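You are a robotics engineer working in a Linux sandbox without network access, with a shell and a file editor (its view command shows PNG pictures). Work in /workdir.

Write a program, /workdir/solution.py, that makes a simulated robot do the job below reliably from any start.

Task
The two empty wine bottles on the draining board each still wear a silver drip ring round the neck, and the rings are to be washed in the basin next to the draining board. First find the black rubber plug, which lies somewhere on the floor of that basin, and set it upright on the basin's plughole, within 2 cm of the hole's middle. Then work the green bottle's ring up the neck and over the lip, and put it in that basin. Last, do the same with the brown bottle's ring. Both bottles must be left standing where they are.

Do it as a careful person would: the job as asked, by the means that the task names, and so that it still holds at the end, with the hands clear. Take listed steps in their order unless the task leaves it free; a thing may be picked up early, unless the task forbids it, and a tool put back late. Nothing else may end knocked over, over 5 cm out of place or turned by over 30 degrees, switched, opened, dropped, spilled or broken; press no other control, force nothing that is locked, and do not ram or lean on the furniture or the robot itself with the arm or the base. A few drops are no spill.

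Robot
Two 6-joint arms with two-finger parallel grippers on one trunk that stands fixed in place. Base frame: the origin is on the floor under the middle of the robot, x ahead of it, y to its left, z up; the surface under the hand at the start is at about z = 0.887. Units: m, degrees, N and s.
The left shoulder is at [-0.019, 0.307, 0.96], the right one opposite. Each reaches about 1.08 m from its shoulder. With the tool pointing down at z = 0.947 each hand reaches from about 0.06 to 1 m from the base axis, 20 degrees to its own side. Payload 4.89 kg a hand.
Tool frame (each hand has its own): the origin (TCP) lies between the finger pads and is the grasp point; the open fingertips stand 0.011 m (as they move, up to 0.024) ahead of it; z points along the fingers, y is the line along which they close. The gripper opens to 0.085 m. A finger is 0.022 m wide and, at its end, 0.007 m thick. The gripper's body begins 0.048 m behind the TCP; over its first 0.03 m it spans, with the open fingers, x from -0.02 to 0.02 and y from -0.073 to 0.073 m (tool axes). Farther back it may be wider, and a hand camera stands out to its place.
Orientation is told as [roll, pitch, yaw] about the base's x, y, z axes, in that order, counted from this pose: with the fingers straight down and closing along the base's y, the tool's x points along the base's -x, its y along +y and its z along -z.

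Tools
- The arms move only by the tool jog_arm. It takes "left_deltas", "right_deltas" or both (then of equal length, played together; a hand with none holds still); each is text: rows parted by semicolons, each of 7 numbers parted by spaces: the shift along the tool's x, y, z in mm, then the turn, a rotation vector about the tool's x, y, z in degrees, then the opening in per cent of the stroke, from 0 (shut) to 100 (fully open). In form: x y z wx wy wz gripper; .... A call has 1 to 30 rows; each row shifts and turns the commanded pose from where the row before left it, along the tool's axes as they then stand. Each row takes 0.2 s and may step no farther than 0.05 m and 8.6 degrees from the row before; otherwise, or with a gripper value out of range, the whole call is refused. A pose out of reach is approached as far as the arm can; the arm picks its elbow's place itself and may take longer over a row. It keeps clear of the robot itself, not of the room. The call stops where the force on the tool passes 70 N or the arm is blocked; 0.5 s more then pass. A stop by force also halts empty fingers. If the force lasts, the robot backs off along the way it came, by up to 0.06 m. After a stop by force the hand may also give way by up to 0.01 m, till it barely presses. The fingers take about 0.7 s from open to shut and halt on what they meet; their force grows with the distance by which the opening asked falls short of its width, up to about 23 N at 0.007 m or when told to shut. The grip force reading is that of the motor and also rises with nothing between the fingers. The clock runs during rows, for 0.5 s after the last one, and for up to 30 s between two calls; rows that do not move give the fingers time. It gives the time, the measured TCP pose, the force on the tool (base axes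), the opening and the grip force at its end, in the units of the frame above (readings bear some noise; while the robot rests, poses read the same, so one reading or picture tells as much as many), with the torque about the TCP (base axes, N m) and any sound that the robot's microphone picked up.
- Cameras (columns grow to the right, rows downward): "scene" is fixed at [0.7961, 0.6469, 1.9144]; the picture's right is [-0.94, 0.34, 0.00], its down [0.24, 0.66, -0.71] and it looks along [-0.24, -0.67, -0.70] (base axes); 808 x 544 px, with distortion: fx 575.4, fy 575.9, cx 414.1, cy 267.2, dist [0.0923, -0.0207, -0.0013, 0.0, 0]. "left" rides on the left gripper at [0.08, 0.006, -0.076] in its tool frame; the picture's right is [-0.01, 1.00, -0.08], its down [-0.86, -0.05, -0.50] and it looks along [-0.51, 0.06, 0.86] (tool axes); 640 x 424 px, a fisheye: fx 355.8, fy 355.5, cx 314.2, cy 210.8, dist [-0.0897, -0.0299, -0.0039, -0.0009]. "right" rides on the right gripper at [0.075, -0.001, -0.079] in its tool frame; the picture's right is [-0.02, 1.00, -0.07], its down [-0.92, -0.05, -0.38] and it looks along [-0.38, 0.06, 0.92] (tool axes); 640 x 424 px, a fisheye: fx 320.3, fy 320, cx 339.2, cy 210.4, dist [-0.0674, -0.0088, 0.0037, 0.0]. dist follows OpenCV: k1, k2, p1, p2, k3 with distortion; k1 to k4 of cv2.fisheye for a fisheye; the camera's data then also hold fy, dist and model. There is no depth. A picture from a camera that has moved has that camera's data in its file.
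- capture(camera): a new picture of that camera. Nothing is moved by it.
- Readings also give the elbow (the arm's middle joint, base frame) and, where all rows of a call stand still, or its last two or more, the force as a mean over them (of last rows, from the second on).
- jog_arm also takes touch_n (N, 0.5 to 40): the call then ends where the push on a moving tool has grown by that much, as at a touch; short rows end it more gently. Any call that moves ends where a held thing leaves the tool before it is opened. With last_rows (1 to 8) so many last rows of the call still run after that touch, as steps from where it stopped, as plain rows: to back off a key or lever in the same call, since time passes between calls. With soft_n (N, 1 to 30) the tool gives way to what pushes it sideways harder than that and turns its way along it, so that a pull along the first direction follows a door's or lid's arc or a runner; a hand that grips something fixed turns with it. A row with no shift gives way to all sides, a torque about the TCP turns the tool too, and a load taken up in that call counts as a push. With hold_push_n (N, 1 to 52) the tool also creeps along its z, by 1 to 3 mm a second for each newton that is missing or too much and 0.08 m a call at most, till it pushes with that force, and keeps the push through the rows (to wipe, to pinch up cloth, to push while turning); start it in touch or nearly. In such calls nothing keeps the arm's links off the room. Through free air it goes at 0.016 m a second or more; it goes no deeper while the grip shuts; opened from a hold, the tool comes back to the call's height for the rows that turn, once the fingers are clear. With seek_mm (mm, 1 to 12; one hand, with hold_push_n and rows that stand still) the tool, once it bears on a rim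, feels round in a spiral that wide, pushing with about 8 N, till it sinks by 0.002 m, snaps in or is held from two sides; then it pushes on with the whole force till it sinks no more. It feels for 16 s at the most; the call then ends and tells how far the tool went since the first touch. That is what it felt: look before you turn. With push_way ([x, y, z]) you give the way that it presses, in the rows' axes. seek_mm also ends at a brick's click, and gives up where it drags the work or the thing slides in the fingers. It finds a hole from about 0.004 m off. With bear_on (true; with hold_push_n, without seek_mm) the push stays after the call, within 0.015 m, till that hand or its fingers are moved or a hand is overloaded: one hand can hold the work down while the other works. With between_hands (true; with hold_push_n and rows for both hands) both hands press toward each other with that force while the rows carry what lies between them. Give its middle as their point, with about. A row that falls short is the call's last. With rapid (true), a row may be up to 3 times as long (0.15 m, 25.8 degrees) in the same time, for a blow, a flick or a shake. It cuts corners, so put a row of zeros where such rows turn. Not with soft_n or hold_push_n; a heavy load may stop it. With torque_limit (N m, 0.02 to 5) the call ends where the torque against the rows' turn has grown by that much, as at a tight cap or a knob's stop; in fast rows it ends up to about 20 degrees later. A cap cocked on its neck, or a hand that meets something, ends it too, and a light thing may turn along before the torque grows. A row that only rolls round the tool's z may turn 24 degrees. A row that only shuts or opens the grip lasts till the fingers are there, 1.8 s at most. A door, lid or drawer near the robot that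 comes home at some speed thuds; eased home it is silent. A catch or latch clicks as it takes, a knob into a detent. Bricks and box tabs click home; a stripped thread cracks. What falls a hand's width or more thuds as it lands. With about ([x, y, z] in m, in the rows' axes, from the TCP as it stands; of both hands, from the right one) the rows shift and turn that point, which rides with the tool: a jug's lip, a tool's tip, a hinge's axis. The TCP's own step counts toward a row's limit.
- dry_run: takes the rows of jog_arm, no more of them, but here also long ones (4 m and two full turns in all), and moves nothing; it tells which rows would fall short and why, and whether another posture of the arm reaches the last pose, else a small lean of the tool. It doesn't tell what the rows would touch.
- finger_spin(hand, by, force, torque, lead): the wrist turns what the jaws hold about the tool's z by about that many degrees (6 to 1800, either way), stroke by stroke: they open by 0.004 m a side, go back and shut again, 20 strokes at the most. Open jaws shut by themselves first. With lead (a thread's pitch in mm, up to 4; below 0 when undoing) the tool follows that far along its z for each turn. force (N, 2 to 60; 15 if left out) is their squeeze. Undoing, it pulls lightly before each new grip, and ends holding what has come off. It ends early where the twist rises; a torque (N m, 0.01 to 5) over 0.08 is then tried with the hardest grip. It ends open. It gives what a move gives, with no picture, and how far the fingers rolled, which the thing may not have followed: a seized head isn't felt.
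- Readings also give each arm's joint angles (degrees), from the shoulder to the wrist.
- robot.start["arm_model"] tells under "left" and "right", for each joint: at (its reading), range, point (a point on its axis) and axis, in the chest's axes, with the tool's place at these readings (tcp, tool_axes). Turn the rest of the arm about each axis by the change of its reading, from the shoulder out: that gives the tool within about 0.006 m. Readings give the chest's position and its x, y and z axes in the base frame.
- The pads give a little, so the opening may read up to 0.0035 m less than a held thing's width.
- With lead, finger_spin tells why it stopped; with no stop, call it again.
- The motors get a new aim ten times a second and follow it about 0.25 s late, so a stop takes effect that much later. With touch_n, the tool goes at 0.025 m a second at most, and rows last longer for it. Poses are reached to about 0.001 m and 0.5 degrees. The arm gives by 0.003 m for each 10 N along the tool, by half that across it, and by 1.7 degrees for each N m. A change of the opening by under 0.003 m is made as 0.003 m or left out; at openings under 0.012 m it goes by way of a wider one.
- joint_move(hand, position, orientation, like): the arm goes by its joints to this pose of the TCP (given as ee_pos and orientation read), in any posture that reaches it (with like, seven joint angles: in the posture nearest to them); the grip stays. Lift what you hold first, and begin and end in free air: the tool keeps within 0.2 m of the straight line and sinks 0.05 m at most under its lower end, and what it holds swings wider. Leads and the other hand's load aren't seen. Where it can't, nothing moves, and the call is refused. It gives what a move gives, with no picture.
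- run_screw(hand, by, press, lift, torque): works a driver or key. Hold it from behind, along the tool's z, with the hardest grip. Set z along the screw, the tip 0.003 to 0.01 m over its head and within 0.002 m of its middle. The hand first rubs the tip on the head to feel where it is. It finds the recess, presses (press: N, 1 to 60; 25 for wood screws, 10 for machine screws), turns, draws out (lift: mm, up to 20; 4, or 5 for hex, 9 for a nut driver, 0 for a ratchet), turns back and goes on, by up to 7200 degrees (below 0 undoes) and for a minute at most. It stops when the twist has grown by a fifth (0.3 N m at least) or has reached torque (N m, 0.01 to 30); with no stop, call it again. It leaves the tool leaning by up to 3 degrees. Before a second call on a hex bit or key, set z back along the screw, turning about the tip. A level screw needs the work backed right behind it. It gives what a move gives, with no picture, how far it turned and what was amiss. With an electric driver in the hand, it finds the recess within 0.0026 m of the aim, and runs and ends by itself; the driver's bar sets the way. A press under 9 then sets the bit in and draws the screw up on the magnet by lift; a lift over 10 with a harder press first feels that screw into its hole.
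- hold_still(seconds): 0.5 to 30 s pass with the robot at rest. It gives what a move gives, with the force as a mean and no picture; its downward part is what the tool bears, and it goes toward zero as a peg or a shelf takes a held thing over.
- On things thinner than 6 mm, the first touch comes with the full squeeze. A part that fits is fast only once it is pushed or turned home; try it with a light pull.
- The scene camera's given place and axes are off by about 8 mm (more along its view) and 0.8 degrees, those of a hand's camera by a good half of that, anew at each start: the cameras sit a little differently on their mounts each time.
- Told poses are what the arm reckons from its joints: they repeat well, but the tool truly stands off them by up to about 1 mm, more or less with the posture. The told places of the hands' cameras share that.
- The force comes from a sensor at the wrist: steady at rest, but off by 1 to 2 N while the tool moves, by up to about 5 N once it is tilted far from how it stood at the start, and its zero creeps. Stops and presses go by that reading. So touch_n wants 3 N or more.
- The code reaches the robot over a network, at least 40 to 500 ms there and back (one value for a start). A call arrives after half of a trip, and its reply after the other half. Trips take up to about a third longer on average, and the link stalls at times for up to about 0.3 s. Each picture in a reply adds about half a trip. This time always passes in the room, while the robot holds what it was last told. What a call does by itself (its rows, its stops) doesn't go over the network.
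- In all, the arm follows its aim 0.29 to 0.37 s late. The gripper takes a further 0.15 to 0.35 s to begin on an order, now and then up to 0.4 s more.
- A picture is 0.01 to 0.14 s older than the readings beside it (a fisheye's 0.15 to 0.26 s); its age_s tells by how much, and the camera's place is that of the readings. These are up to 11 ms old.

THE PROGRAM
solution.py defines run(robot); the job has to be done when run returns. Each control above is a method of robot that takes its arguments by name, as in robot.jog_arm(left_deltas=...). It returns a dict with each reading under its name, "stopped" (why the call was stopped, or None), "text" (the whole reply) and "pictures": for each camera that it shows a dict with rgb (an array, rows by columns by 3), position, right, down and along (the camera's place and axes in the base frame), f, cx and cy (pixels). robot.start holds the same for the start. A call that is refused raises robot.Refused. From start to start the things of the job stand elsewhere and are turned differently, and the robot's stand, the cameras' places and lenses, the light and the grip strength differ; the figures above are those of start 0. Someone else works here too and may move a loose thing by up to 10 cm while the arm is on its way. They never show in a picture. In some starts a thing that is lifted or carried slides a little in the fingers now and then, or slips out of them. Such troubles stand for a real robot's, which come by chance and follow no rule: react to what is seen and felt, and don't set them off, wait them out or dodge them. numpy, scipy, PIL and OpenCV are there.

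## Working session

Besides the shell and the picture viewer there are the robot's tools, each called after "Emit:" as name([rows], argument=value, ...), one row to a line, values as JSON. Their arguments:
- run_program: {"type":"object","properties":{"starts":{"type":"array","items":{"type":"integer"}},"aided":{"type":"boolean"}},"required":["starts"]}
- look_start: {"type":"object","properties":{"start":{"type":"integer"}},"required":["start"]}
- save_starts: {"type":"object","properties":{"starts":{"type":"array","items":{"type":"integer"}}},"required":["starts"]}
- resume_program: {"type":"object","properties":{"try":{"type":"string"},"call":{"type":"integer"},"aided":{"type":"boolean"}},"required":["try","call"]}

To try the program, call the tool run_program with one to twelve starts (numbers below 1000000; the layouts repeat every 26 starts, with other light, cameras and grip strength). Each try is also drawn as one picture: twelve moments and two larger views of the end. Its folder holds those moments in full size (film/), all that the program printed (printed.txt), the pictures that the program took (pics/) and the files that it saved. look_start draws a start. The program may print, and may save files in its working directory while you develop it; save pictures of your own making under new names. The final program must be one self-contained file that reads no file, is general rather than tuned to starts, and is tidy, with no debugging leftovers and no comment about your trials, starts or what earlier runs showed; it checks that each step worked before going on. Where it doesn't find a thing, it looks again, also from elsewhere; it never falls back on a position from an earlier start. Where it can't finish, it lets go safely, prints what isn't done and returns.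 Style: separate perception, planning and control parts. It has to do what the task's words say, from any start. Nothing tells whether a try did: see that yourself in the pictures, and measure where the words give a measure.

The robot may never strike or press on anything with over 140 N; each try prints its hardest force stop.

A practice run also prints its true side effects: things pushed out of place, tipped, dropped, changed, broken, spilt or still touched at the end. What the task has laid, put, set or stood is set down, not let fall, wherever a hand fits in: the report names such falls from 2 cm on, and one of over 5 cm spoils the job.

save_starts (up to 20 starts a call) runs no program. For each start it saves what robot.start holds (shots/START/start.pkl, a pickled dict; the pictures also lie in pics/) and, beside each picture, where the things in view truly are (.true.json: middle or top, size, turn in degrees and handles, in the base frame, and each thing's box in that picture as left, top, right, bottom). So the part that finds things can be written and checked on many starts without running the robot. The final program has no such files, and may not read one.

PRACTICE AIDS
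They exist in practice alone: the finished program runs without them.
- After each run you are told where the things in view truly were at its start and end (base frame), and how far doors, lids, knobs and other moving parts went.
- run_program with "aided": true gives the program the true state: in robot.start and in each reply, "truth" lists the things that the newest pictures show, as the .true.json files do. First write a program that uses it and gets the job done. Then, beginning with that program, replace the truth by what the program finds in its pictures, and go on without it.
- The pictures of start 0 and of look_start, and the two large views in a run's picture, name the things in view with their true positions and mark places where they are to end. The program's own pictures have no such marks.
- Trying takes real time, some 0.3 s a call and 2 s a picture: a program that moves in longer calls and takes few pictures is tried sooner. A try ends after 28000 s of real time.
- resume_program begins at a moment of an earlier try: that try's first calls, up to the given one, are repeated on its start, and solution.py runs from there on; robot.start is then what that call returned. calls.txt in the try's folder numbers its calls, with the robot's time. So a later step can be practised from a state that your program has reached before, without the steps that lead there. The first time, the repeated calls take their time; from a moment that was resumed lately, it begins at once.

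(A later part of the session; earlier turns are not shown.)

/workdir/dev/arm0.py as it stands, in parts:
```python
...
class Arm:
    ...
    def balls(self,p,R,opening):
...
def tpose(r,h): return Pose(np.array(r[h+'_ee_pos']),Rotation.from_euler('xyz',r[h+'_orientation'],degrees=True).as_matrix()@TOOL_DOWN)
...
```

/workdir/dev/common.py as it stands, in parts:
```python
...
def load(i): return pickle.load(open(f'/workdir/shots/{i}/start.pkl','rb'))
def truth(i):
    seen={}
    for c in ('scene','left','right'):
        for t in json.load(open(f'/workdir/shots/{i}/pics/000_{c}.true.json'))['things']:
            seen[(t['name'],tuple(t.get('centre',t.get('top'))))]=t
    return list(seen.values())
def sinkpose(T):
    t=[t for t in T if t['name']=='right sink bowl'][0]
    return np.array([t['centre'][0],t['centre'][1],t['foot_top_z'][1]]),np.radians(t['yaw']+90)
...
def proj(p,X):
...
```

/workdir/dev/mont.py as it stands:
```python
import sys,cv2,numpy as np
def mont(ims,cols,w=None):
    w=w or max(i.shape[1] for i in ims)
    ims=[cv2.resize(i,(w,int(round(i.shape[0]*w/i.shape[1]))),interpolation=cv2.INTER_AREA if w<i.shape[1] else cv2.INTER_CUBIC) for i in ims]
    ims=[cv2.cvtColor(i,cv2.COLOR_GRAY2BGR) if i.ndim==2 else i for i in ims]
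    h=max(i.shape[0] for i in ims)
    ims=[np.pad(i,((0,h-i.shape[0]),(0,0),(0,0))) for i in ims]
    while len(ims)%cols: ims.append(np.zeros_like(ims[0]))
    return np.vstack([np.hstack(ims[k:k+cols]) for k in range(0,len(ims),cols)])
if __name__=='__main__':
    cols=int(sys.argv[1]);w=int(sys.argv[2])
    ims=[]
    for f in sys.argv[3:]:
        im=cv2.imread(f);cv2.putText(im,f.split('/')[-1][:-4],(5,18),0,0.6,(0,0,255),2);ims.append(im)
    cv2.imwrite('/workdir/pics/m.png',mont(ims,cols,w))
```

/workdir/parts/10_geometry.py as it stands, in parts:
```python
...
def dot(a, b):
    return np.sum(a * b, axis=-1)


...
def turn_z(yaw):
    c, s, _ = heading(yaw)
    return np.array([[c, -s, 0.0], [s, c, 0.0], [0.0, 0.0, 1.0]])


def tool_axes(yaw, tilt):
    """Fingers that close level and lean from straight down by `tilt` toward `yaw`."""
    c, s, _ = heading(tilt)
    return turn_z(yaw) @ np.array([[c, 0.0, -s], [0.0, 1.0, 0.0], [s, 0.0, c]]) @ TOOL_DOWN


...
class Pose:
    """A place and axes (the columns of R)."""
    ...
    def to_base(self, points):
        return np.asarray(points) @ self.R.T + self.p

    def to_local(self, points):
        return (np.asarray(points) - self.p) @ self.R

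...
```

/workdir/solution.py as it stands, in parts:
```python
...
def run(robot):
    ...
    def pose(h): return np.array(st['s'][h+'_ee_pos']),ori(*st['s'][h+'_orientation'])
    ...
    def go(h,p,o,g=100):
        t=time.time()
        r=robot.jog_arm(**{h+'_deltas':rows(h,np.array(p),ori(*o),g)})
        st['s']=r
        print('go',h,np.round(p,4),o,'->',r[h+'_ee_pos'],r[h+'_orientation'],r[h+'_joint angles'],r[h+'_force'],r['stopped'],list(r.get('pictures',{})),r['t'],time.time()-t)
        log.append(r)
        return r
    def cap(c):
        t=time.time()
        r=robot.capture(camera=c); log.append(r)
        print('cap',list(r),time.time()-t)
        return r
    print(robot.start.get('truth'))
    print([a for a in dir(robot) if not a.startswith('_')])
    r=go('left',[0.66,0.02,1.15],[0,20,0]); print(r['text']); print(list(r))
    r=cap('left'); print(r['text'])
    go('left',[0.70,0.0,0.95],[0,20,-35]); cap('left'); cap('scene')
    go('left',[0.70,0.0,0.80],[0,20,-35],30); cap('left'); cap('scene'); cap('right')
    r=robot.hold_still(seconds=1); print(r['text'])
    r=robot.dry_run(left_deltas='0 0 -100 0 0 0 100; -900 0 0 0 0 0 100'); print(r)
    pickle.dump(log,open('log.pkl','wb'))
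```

View /workdir/pics/m.png

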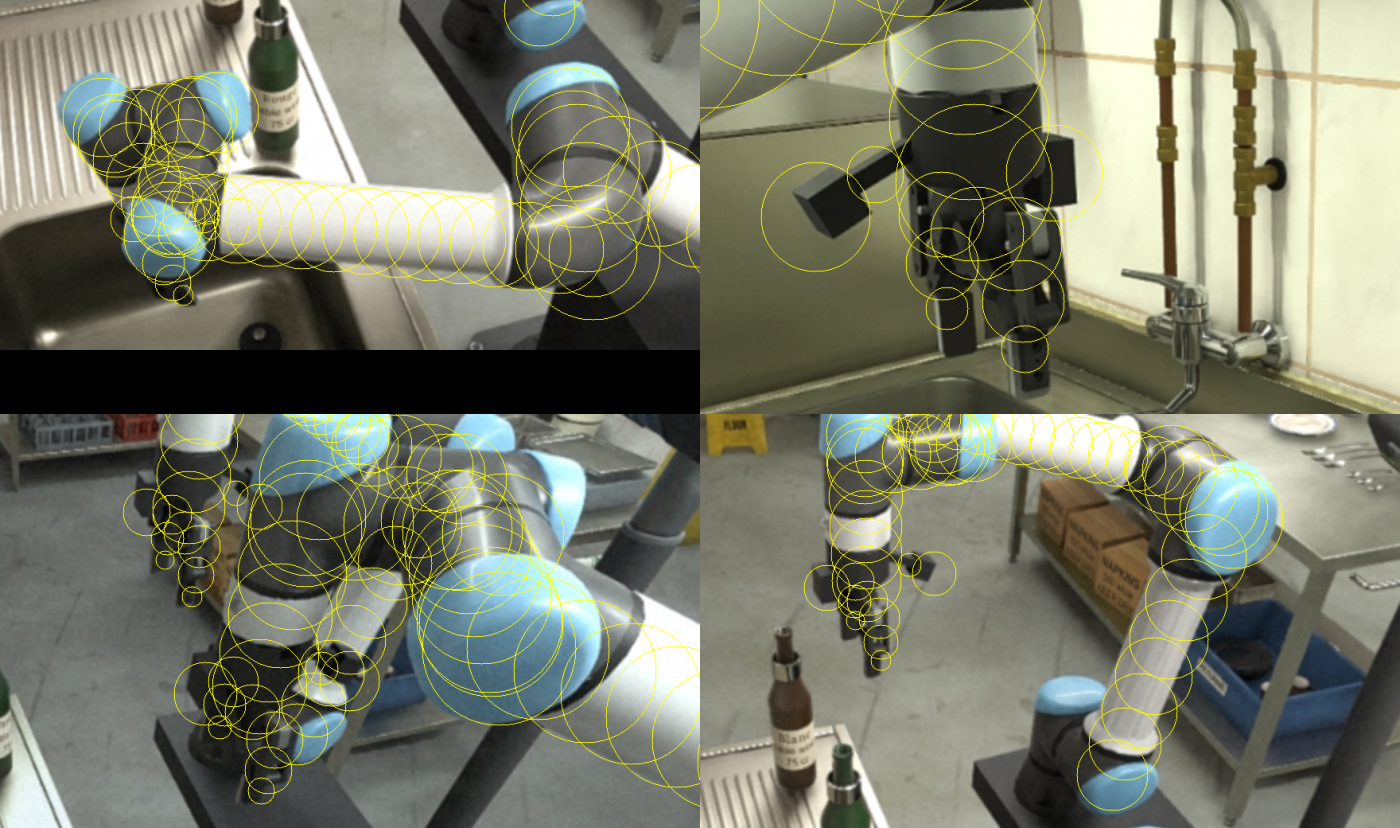

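```bash
cd /workdir/dev; cat > feas.py <<'E'
from arm0 import *
from common import load,truth,sinkpose
def box(P,lo,hi):
    d=np.maximum(np.array(lo)-P,P-np.array(hi))
    return np.linalg.norm(np.maximum(d,0),axis=-1)+np.minimum(d.max(-1),0)
def seg(P,a,b):
    a,b=np.array(a),np.array(b);t=np.clip(dot(P-a,b-a)/dot(b-a,b-a),0,1)
    return np.linalg.norm(P-a-t[...,None]*(b-a),axis=-1)
def sdf(sink,bottles,X):
    P=sink.to_local(X)
    d=np.abs(P[...,:2])-(0.16,0.138)
    ins=0.06-(np.linalg.norm(np.maximum(d,0),axis=-1)+np.minimum(d.max(-1),0))
    z=P[...,2]
    top=np.where(z>0,np.hypot(np.maximum(ins,0),z),np.maximum(np.minimum(ins+0.06*z,z+0.24+0.015),z))
    top=np.where(P[...,0]<-0.28,1,top)
    D=[top,box(P,(-0.31,-0.7,-1),(-0.28,0.7,0.01)),0.35-P[...,0],seg(P,(0.31,0.193,0.07),(0.125,0.128,0.07))-0.03,box(P,(0.25,0.07,0.05),(0.4,0.32,0.24)),box(P,(0.12,-0.03,0.58),(0.4,0.42,1.3)),box(P,(0.29,-0.6,0.48),(0.4,-0.4,0.75))]
    for b in bottles:
        c=np.array(b['centre']);f,t=b['foot_top_z']
        D.append(seg(X,[*c[:2],f],[*c[:2],t-0.125])-0.04-0.005)
        D.append(seg(X,[*c[:2],f],[*c[:2],t-0.012])-0.02-0.005)
    return np.min(D,0)
def clear(arm,sink,bottles,p,R,op):
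    q,span,C,r=arm.balls(p,R,op)
    c=(sdf(sink,bottles,C)-r).min(1)
    ok=(span<0.809)&(q[:,4]>20)&(q[:,4]<160)&(abs(q[:,5])<170)
    return np.where(ok,c,-1),q
s=load(0); chest=Pose(np.array(s['chest position']),np.array(s['chest axes']).T)
arms={h:Arm(s['arm_model'][h],chest) for h in ('left','right')}
if __name__=='__main__':
  for i in range(16):
    T=truth(i);o,a=sinkpose(T);sink=Pose(o,turn_z(np.degrees(a)))
    bottles=[t for t in T if 'bottle' in t['name']];plug=[t for t in T if t['name']=='sink plug'][0]
    print('==',i,'plug',sink.to_local(plug['centre']).round(3)[:2],'bottles',[sink.to_local(b['centre']).round(2)[:2].tolist() for b in bottles])
    yaws=np.arange(-180,180,10)
    for h,arm in arms.items():
        out=[]
        for tilt in (-30,-20,-10,0,10):
            R=np.array([tool_axes(y,tilt) for y in yaws])
            res=[]
            for xy in (plug['centre'],o):
                c,q=clear(arm,sink,bottles,np.tile([xy[0],xy[1],o[2]-0.24+0.034],(len(R),1)),R,0.05)
                c=np.where(abs(q[:,5])<100,c,-1)
                res.append('%d@%d'%(1000*c.max(),yaws[c.argmax()]) if c.max()>-1 else 'X')
            out.append(f'{tilt}:'+'/'.join(res))
        print('  plug',h,'  '.join(out))
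    for h,arm in arms.items():
        out=[]
        for tilt in (0,10,20,30,40,45,55):
            cand=[(u,v,y) for u in np.arange(-0.15,0.151,0.025) for v in np.arange(-0.13,0.131,0.026) if np.hypot(u,v)>0.085 for y in yaws]
            cand=np.array(cand);RR={y:tool_axes(y,tilt) for y in yaws}
            p=sink.to_base(np.c_[cand[:,:2],np.full(len(cand),-0.24+0.028)]);R=np.array([RR[int(y)] for y in cand[:,2]])
            c,q=clear(arm,sink,bottles,p,R,0.06);k=c.argmax()
            out.append('%d: %d(%d,%d,%d)'%(tilt,1000*c[k],100*cand[k,0],100*cand[k,1],cand[k,2]))
        print('  ring',h,'  '.join(out))
E
python3 feas.py
```

```text
== 0 plug [-0.123 -0.065] bottles [[-0.2, -0.25], [-0.19, -0.55]]
  plug left -30:35@-30/37@-70  -20:28@-50/52@-100  -10:12@-50/32@-80  0:-6@-120/0@-120  10:-8@-120/27@70
  plug right -30:-8@90/-4@120  -20:-19@110/-27@120  -10:-49@120/-52@100  0:-80@-70/-73@-70  10:-49@-60/-52@-70
  ring left 0: 48(4,-7,-150)  10: 47(7,-5,20)  20: 46(-10,-7,-170)  30: 45(-12,-5,170)  40: 28(-15,-7,-180)  45: 17(-15,-13,-150)  55: -4(-15,-13,-170)
  ring right 0: 0(-7,10,-180)  10: 14(-12,10,-160)  20: 13(-15,5,-130)  30: 13(-12,0,-110)  40: 12(-12,-2,-110)  45: 9(-15,-2,-120)  55: -4(-15,-10,-110)
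== 1 plug [-0.027  0.062] bottles [[-0.06, -0.35], [0.08, -0.49]]
  plug left -30:41@-70/31@-100  -20:15@-60/52@-90  -10:6@-10/30@-70  0:-6@-110/-1@-110  10:-9@80/25@80
  plug right -30:-21@-50/16@120  -20:13@120/34@110  -10:36@110/31@80  0:43@-30/0@-70  10:15@-40/26@-70
  ring left 0: 38(4,-7,-180)  10: 47(7,-5,40)  20: 46(-12,-5,-180)  30: 45(-12,-5,-180)  40: 28(-15,-7,-180)  45: 17(-15,-10,-170)  55: -4(-15,-13,-150)
  ring right 0: 24(-2,10,50)  10: 44(-5,7,160)  20: 46(-10,0,-130)  30: 45(-12,-2,-130)  40: 28(-12,-7,-120)  45: 17(-15,-10,-120)  55: -4(-15,-13,-120)
== 2 plug [-0.063 -0.043] bottles [[-0.0, -0.34], [0.15, -0.4]]
  plug left -30:42@-20/36@-60  -20:52@-40/52@-90  -10:52@-20/32@-70  0:11@-110/0@-100  10:4@80/26@80
  plug right -30:15@100/-34@-60  -20:28@80/-18@-60  -10:6@30/-9@-60  0:-6@-70/X  10:-7@-60/12@-40
  ring left 0: 48(4,-7,-140)  10: 47(7,-5,40)  20: 46(-10,-7,-160)  30: 45(-12,-5,-180)  40: 28(-15,-10,-150)  45: 17(-15,-13,-140)  55: -4(-15,-13,-160)
  ring right 0: 4(-7,7,-180)  10: 28(-10,5,-160)  20: 36(-12,2,-160)  30: 33(-12,-5,-120)  40: 21(-12,-10,-110)  45: 17(-12,-13,-100)  55: -4(-15,-13,-100)
== 3 plug [-0.068 -0.059] bottles [[-0.18, -0.34], [-0.0, -0.56]]
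  plug left -30:9@20/30@-110  -20:52@-10/50@-100  -10:52@-30/31@-80  0:9@-130/-1@-120  10:9@-120/26@70
  plug right -30:44@70/30@100  -20:16@60/52@90  -10:6@20/30@70  0:-6@-80/-1@-80  10:-8@-80/21@-70
  ring left 0: 23(-2,-10,-140)  10: 46(-5,-7,-170)  20: 46(-10,-5,170)  30: 45(-12,-5,170)  40: 28(-15,-7,-180)  45: 17(-15,-7,-170)  55: -4(-15,-13,-150)
  ring right 0: 24(-5,7,-180)  10: 46(-7,5,-170)  20: 46(-12,5,-180)  30: 45(-12,-2,-140)  40: 28(-15,2,-180)  45: 17(-15,-10,-130)  55: -4(-15,-13,-140)
== 4 plug [0.024 0.108] bottles [[-0.21, -0.47], [-0.07, -0.53]]
  plug left -30:5@-40/38@-60  -20:8@-40/52@-90  -10:5@-30/31@-70  0:-6@-40/0@-110  10:-7@90/26@80
  plug right -30:-32@-70/31@110  -20:5@-70/52@100  -10:X/29@80  0:X/-2@-70  10:33@50/20@-60
  ring left 0: 46(4,-7,-150)  10: 47(7,-5,30)  20: 46(-10,-5,-180)  30: 45(-12,-5,-180)  40: 28(-15,-10,-160)  45: 17(-15,-10,-170)  55: -4(-15,-13,-160)
  ring right 0: 26(-5,7,-180)  10: 47(-7,5,-160)  20: 46(-12,5,-170)  30: 45(-12,-2,-130)  40: 28(-15,2,-170)  45: 17(-15,-10,-120)  55: -4(-15,-13,-130)
== 5 plug [0.063 0.051] bottles [[0.1, -0.33], [0.27, -0.36]]
  plug left -30:44@-100/32@-70  -20:18@-90/52@-100  -10:6@-20/29@-70  0:-6@-110/-2@-120  10:-6@80/22@70
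  plug right -30:5@130/32@110  -20:34@120/52@90  -10:24@-20/30@80  0:26@-70/-1@-70  10:44@-20/24@-70
  ring left 0: 32(4,-7,-180)  10: 47(-5,-7,-160)  20: 46(-12,-5,170)  30: 45(-12,-7,-170)  40: 28(-15,-10,-160)  45: 17(-15,-10,-170)  55: -4(-15,-13,-160)
  ring right 0: 25(2,10,140)  10: 46(-5,7,160)  20: 46(-12,5,-170)  30: 45(-12,-2,-130)  40: 28(-15,-5,-140)  45: 17(-15,-10,-120)  55: -4(-15,-13,-130)
== 6 plug [0.035 0.113] bottles [[0.05, -0.29], [0.19, -0.36]]
  plug left -30:2@-70/30@-110  -20:8@-50/52@-100  -10:1@-50/31@-80  0:-6@-40/-1@-120  10:-7@80/26@70
  plug right -30:10@-50/30@10  -20:14@-50/52@90  -10:1@-50/30@70  0:15@40/-2@-80  10:29@40/21@-70
  ring left 0: 45(4,-7,-160)  10: 47(7,-5,30)  20: 46(-10,-5,170)  30: 45(-12,-5,170)  40: 28(-15,-7,-180)  45: 17(-15,-10,-180)  55: -4(-15,-13,-160)
  ring right 0: 26(-5,7,-180)  10: 47(-7,5,-170)  20: 46(-12,5,-180)  30: 45(-12,-2,-140)  40: 28(-15,2,-180)  45: 17(-15,-10,-130)  55: -4(-15,-13,-140)
== 7 plug [-0.088  0.048] bottles [[-0.08, -0.45], [0.09, -0.52]]
  plug left -30:50@-60/29@-100  -20:24@-70/52@-100  -10:6@-20/30@-70  0:-6@-110/-1@-110  10:-8@-110/22@70
  plug right -30:7@-20/19@110  -20:52@30/39@110  -10:35@30/31@80  0:-2@-70/0@-70  10:2@120/25@-70
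  ring left 0: 25(-2,-10,-40)  10: 47(-5,-7,-160)  20: 46(-12,-5,170)  30: 45(-12,-7,-170)  40: 28(-15,-10,-160)  45: 17(-15,-10,-160)  55: -4(-15,-10,-150)
  ring right 0: 25(-2,10,140)  10: 46(-5,7,160)  20: 46(-10,2,-140)  30: 45(-12,-2,-130)  40: 28(-15,-5,-140)  45: 17(-15,-10,-120)  55: -4(-15,-13,-130)
== 8 plug [-0.136 -0.05 ] bottles [[-0.01, -0.33], [0.16, -0.48]]
  plug left -30:27@-40/30@-110  -20:20@-60/52@-100  -10:7@-60/32@-80  0:-6@-120/0@-120  10:-8@-120/26@70
  plug right -30:33@50/29@100  -20:20@50/52@90  -10:5@50/30@70  0:-6@-70/-2@-70  10:-10@110/22@-70
  ring left 0: 25(-2,-10,-140)  10: 47(-5,-7,-160)  20: 46(-10,-7,-170)  30: 45(-12,-5,170)  40: 28(-15,-10,-160)  45: 17(-15,-13,-150)  55: -4(-15,-13,-150)
  ring right 0: 26(-5,7,-180)  10: 47(-5,7,160)  20: 46(-12,5,-170)  30: 45(-12,-2,-140)  40: 28(-15,-5,-140)  45: 17(-15,-10,-130)  55: -4(-15,-13,-140)
== 9 plug [-0.086  0.107] bottles [[-0.1, -0.35], [0.05, -0.47]]
  plug left -30:10@-20/30@-110  -20:12@-20/49@-100  -10:6@-20/31@-80  0:-6@-50/0@-120  10:-10@70/26@70
  plug right -30:32@-30/30@100  -20:28@-40/52@90  -10:22@-30/30@70  0:3@-40/-2@-80  10:17@120/21@-70
  ring left 0: 23(-2,-10,-140)  10: 46(-5,-7,-170)  20: 46(-10,-5,170)  30: 45(-12,-5,170)  40: 28(-15,-7,-180)  45: 17(-15,-10,-160)  55: -4(-15,-13,-150)
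  ring right 0: 25(-5,7,-180)  10: 47(-7,5,-170)  20: 46(-12,5,-180)  30: 45(-12,-2,-140)  40: 28(-15,2,-180)  45: 17(-15,-10,-130)  55: -4(-15,-13,-140)
== 10 plug [-0.125 -0.01 ] bottles [[-0.02, -0.4], [0.18, -0.44]]
  plug left -30:41@-50/31@-70  -20:26@-50/52@-90  -10:9@-40/32@-70  0:-6@-110/0@-110  10:-9@-110/27@80
  plug right -30:29@70/-3@130  -20:26@50/18@130  -10:11@50/24@110  0:-6@-70/-2@-70  10:-9@120/24@-70
  ring left 0: 48(4,-7,-140)  10: 47(7,-5,30)  20: 46(-10,-5,-180)  30: 45(-12,-7,-170)  40: 28(-15,-10,-160)  45: 17(-15,-10,-170)  55: -4(-15,-13,-150)
  ring right 0: 24(-5,7,-180)  10: 38(-7,5,-170)  20: 44(-10,0,-130)  30: 39(-10,-5,-110)  40: 28(-12,-7,-110)  45: 17(-15,-10,-120)  55: -4(-15,-13,-110)
== 11 plug [-0.016  0.129] bottles [[-0.12, -0.38], [0.04, -0.48]]
  plug left -30:7@-30/38@-60  -20:6@-30/52@-90  -10:0@-20/31@-70  0:-6@-20/0@-110  10:-9@90/26@80
  plug right -30:4@-50/30@110  -20:0@-40/52@100  -10:-12@140/29@80  0:0@140/-3@-60  10:12@50/21@-60
  ring left 0: 48(4,-7,-140)  10: 47(7,-5,30)  20: 46(-10,-5,-180)  30: 45(-12,-5,-180)  40: 28(-15,-7,-180)  45: 17(-15,-10,-170)  55: -4(-15,-13,-160)
  ring right 0: 31(-5,7,-180)  10: 47(-7,5,-160)  20: 46(-12,5,-170)  30: 45(-12,2,-160)  40: 28(-15,0,-160)  45: 17(-15,-10,-120)  55: -4(-15,-13,-120)
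== 12 plug [-0.052 -0.075] bottles [[0.05, -0.45], [0.21, -0.59]]
  plug left -30:30@-20/38@-60  -20:48@10/52@-90  -10:50@20/31@-70  0:23@-120/0@-110  10:21@-110/26@80
  plug right -30:31@80/31@110  -20:12@30/52@90  -10:6@30/29@80  0:-6@-70/-2@-70  10:-7@-70/20@-60
  ring left 0: 44(4,-7,-150)  10: 47(7,-5,30)  20: 46(-10,-5,-180)  30: 45(-12,-5,-180)  40: 28(-15,-10,-160)  45: 17(-15,-10,-170)  55: -4(-15,-13,-160)
  ring right 0: 26(-5,7,-180)  10: 47(-7,5,-160)  20: 46(-12,5,-170)  30: 45(-12,-2,-130)  40: 28(-15,2,-170)  45: 17(-15,-10,-120)  55: -4(-15,-13,-130)
== 13 plug [-0.097  0.047] bottles [[-0.03, -0.33], [0.04, -0.44]]
  plug left -30:50@-60/33@-70  -20:24@-60/52@-100  -10:6@-20/31@-70  0:-6@-110/-1@-110  10:-8@-110/24@70
  plug right -30:44@10/33@110  -20:49@40/52@90  -10:30@40/29@80  0:-3@-60/-2@-70  10:0@120/23@-70
  ring left 0: 43(4,-7,-160)  10: 47(-5,-7,-160)  20: 46(-12,-5,170)  30: 45(-12,-7,-170)  40: 28(-15,-10,-160)  45: 17(-15,-10,-170)  55: -4(-15,-13,-170)
  ring right 0: 26(-5,10,140)  10: 47(-7,5,-160)  20: 46(-12,5,-170)  30: 45(-12,-2,-130)  40: 28(-15,2,-170)  45: 17(-15,-10,-130)  55: -4(-15,-13,-130)
== 14 plug [-0.029  0.056] bottles [[-0.11, -0.52], [0.12, -0.58]]
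  plug left -30:47@-80/33@-70  -20:19@-70/52@-100  -10:6@-10/31@-70  0:-6@-110/0@-110  10:-7@80/25@70
  plug right -30:-10@120/33@110  -20:24@110/49@100  -10:49@60/29@80  0:38@-50/-2@-70  10:21@-50/23@-70
  ring left 0: 48(4,-7,-140)  10: 47(-5,-7,-160)  20: 46(-10,-5,170)  30: 45(-12,-7,-170)  40: 28(-15,-10,-160)  45: 17(-15,-10,-170)  55: -4(-15,-13,-160)
  ring right 0: 26(-5,7,-180)  10: 46(-5,7,160)  20: 46(-12,5,-170)  30: 45(-12,-2,-130)  40: 28(-15,10,160)  45: 17(-15,-10,-130)  55: -4(-15,-13,-130)
== 15 plug [0.085 0.106] bottles [[-0.08, -0.36], [0.03, -0.52]]
  plug left -30:2@-80/37@-60  -20:1@-60/52@-90  -10:-6@-60/30@-70  0:-26@-60/-1@-110  10:-7@90/25@80
  plug right -30:X/27@110  -20:X/49@110  -10:X/30@80  0:X/-1@-70  10:X/25@-70
  ring left 0: 41(4,-7,-180)  10: 47(7,-5,40)  20: 46(-12,-5,-180)  30: 45(-12,-5,-180)  40: 28(-15,-7,-180)  45: 17(-15,-10,-170)  55: -4(-15,-13,-160)
  ring right 0: 23(-5,10,50)  10: 46(-5,7,170)  20: 46(-12,5,-170)  30: 45(-12,-2,-130)  40: 28(-15,2,-170)  45: 17(-15,-10,-120)  55: -4(-15,-13,-130)
```

```bash
cd /workdir; python3 - <<'E'
s=open('solution.py').read()
s=s[:s.index("    print(robot.start.get('truth'))")]
s=s.replace("print('cap',list(r),time.time()-t)","pass")
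s+='''
    for g in (60,30,10):
        row=f'0 0 0 0 0 0 {g}'
        r=robot.jog_arm(left_deltas=row,right_deltas=row); log.append(r); print(r['t'],r['left_width'],r['right_width'])
        cap('left');cap('right')
    go('right',[0.45,-0.15,1.3],[0,-45,10])
    def step(d,n=1,**k):
        p,R=pose('right')
        r=robot.jog_arm(right_deltas=';'.join([' '.join('%.3f'%v for v in [*(R.T@np.array(d)/n),0,0,0,100])]*n),**k); st['s']=r
        print(d,np.round((np.array(r['right_ee_pos'])-[0.45,-0.15,1.3])*1000,1),r['right_orientation'],r['right_force'],r['t'])
    for k in range(3): step([0,0,0])
    for k in range(4): step([0,0.5,0])
    for k in range(4): step([0,-0.5,0])
    for k in range(3): step([0,0,10])
    step([0,0,30],6)
    step([0,0,-60],3,touch_n=4)
    step([0,0,0])
    pickle.dump(log,open('log.pkl','wb'))
'''
open('solution.py','w').write(s)
E
```

```text
(no output)
```

Emit:
run_program(starts=[5,6], aided=true)

```text
start 5: the program ran to its end; ended at 37 s after 27 calls; force stops 0; side effects: none; picture: runs/003_start5/film.png
truly, at the start (base frame, m): sink plug middle [0.795, 0.06, 0.667], turned -84.0 degrees; right sink bowl plughole top [0.734, 0.007, 0.652], turned -88.0 degrees; napkin ring middle [0.847, -0.323, 1.125], turned -96.0 degrees; right sink bowl middle [0.734, 0.007, 0.766], turned -88.0 degrees; napkin ring middle [1.016, -0.34, 1.125], turned -45.0 degrees; empty wine bottle middle [0.847, -0.323, 1.037], turned -96.0 degrees; empty wine bottle middle [1.016, -0.34, 1.037], turned -45.0 degrees
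truly, at the end (base frame, m): sink plug middle [0.795, 0.06, 0.667], turned -84.0 degrees; right sink bowl plughole top [0.734, 0.007, 0.652], turned -88.0 degrees; napkin ring middle [0.847, -0.323, 1.125], turned -96.0 degrees; right sink bowl middle [0.734, 0.007, 0.766], turned -88.0 degrees; napkin ring middle [1.016, -0.34, 1.125], turned -45.0 degrees; empty wine bottle middle [0.847, -0.323, 1.037], turned -96.0 degrees; empty wine bottle middle [1.016, -0.34, 1.037], turned -45.0 degrees
1.5 0.0513 0.0513
4.6 0.0251 0.0251
7.4 0.0087 0.0087
go right [ 0.45 -0.15  1.3 ] [0, -45, 10] -> [0.4498, -0.1498, 1.2988] [0.0, -45.2, 9.9] [23.3, -22.5, 0.0, 105.6, 127.4, 99.6, 9.6] [0.8, 1.7, -0.5] None [] 11.6 4.805771112442017
[0, 0, 0] [-0.2  0.2 -1.1] [0.0, -45.2, 9.9] [0.6, 1.4, -0.4] 12.8
[0, 0, 0] [-0.2  0.2 -1.1] [0.0, -45.2, 9.9] [0.5, 1.4, -0.2] 14.1
[0, 0, 0] [-0.2  0.2 -1.1] [0.0, -45.2, 9.9] [0.5, 1.6, -0.4] 15.4
[0, 0.5, 0] [-0.2  0.2 -1.1] [0.0, -45.2, 9.9] [0.5, 1.1, -0.3] 16.7
[0, 0.5, 0] [-0.3  1.1 -0.7] [-0.1, -45.2, 9.9] [0.5, 1.1, -0.5] 18.0
[0, 0.5, 0] [-0.3  1.1 -0.7] [0.0, -45.2, 9.9] [0.3, 1.2, -0.3] 19.3
[0, 0.5, 0] [ 0.1  2.1 -0.8] [-0.1, -45.2, 9.9] [0.2, 0.9, -0.7] 20.6
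[0, -0.5, 0] [ 0.1  2.1 -0.8] [0.0, -45.2, 9.9] [0.2, 1.3, -0.8] 21.9
[0, -0.5, 0] [-0.2  1.1 -0.9] [0.0, -45.2, 9.9] [0.6, 1.6, -0.7] 23.2
[0, -0.5, 0] [-0.2  1.2 -0.9] [0.0, -45.2, 9.9] [0.7, 1.4, -0.4] 24.4
[0, -0.5, 0] [-0.3  0.1 -0.9] [0.0, -45.2, 9.9] [0.6, 1.3, -0.7] 25.8
[0, 0, 10] [-0.2  0.3  8.8] [-0.1, -45.1, 9.9] [0.2, 1.1, -1.1] 27.1
[0, 0, 10] [-0.5  0.2 19.3] [0.0, -45.1, 9.9] [0.7, 1.7, -0.9] 28.3
[0, 0, 10] [-0.5  0.1 29.2] [0.0, -45.2, 9.9] [0.4, 1.5, -1.2] 29.6
[0, 0, 30] [-0.2 -0.1 59.5] [0.0, -45.1, 9.9] [0.2, 1.7, -0.5] 31.9
[0, 0, -60] [-0.3  0.  -0.7] [0.0, -45.2, 9.9] [0.8, 1.6, 0.1] 35.4
[0, 0, 0] [-0.2  0.  -0.6] [0.0, -45.2, 9.9] [0.8, 1.5, 0.4] 36.7

start 6: the program ran to its end; ended at 29 s after 27 calls; force stops 0; side effects: none; picture: runs/003_start6/film.png
truly, at the start (base frame, m): sink plug middle [0.792, 0.072, 0.669], turned -118.0 degrees; right sink bowl plughole top [0.747, -0.037, 0.655], turned -95.0 degrees; napkin ring middle [0.772, -0.328, 1.112], turned -1.0 degrees; right sink bowl middle [0.747, -0.037, 0.769], turned -95.0 degrees; napkin ring middle [0.901, -0.414, 1.112], turned -30.0 degrees; empty wine bottle middle [0.772, -0.328, 1.03], turned -1.0 degrees; empty wine bottle middle [0.901, -0.414, 1.03], turned -30.0 degrees
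truly, at the end (base frame, m): sink plug middle [0.792, 0.072, 0.669], turned -118.0 degrees; right sink bowl plughole top [0.747, -0.037, 0.655], turned -95.0 degrees; napkin ring middle [0.772, -0.328, 1.112], turned -1.0 degrees; right sink bowl middle [0.747, -0.037, 0.769], turned -95.0 degrees; napkin ring middle [0.901, -0.414, 1.112], turned -30.0 degrees; empty wine bottle middle [0.772, -0.328, 1.03], turned -1.0 degrees; empty wine bottle middle [0.901, -0.414, 1.03], turned -30.0 degrees
1.6 0.0512 0.0512
3.7 0.0252 0.0252
5.8 0.0089 0.0089
go right [ 0.45 -0.15  1.3 ] [0, -45, 10] -> [0.4502, -0.1497, 1.3001] [-0.2, -44.8, 10.1] [23.2, -22.3, 0.0, 105.1, 126.8, 99.4, 9.4] [0.5, -0.6, 0.5] None [] 8.3 4.3558714389801025
[0, 0, 0] [ 0.3  0.3 -0.1] [-0.2, -45.0, 10.2] [0.4, -0.8, 0.5] 9.3
[0, 0, 0] [ 0.3  0.4 -0.1] [-0.2, -44.9, 10.2] [0.3, -0.8, 0.3] 10.3
[0, 0, 0] [ 0.3  0.3 -0.1] [-0.2, -44.9, 10.2] [0.2, -1.2, 0.2] 11.4
[0, 0.5, 0] [ 0.3  0.4 -0.1] [-0.2, -44.9, 10.2] [0.4, -1.1, 0.2] 12.4
[0, 0.5, 0] [ 0.3  0.4 -0.1] [-0.2, -45.0, 10.2] [0.2, -1.3, 0.3] 13.5
[0, 0.5, 0] [1.  1.3 0. ] [-0.2, -44.9, 10.2] [0.3, -1.5, 0.2] 14.5
[0, 0.5, 0] [0.4 1.9 0. ] [-0.2, -45.0, 10.2] [0.5, -0.9, 0.2] 15.6
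[0, -0.5, 0] [0.5 1.9 0. ] [-0.2, -44.9, 10.2] [0.8, -1.2, 0.4] 16.6
[0, -0.5, 0] [1.  1.1 0.1] [-0.2, -44.9, 10.2] [0.3, -1.0, 0.5] 17.7
[0, -0.5, 0] [0.1 0.4 0.2] [-0.2, -44.9, 10.2] [0.3, -0.7, 0.7] 18.7
[0, -0.5, 0] [0.2 0.4 0.2] [-0.2, -44.9, 10.2] [0.4, -0.9, 0.5] 19.8
[0, 0, 10] [0.4 0.3 9.7] [-0.2, -44.9, 10.2] [0.5, -0.8, 0.3] 20.8
[0, 0, 10] [ 0.2  0.6 19.9] [-0.2, -44.9, 10.2] [0.2, -0.9, -0.1] 21.8
[0, 0, 10] [ 0.3  0.7 29.7] [-0.2, -44.9, 10.2] [-0.1, -0.7, 0.1] 22.9
[0, 0, 30] [ 0.   0.1 59.6] [-0.2, -44.9, 10.2] [0.7, -0.2, 0.5] 24.9
[0, 0, -60] [ 0.4  0.4 -0.3] [-0.2, -45.0, 10.2] [0.5, -1.1, 1.9] 28.2
[0, 0, 0] [ 0.4  0.4 -0.2] [-0.2, -44.9, 10.2] [0.7, -0.9, 1.8] 29.2
```

```bash
cd /workdir/dev; cat > fing0.py <<'E'
from arm0 import *
from common import *
from mont import mont
ims=[]
for i in range(0,12):
  for h in ('left','right')[i%2:i%2+1]:
    s=load(i);P=tpose(s,h);p=s['pictures'][h]
    y,z=np.meshgrid(np.arange(-0.08,0.08,0.0003),np.arange(0.03,-0.045,-0.0003))
    uv=proj(p,P.to_base(np.stack([0*y+0.011,y,z],-1))).astype(np.float32)
    im=cv2.remap(p['rgb'][:,:,::-1].copy(),uv[...,0],uv[...,1],cv2.INTER_LINEAR)
    for sg in (-1,1): cv2.circle(im,(int((sg*0.0426+0.08)/0.0003),int((0.03-0.011)/0.0003)),2,(0,0,255),-1)
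    ims.append(im)
cv2.imwrite('../pics/m.png',mont(ims,3))
E
python3 fing0.py
```

```text
(no output)
```

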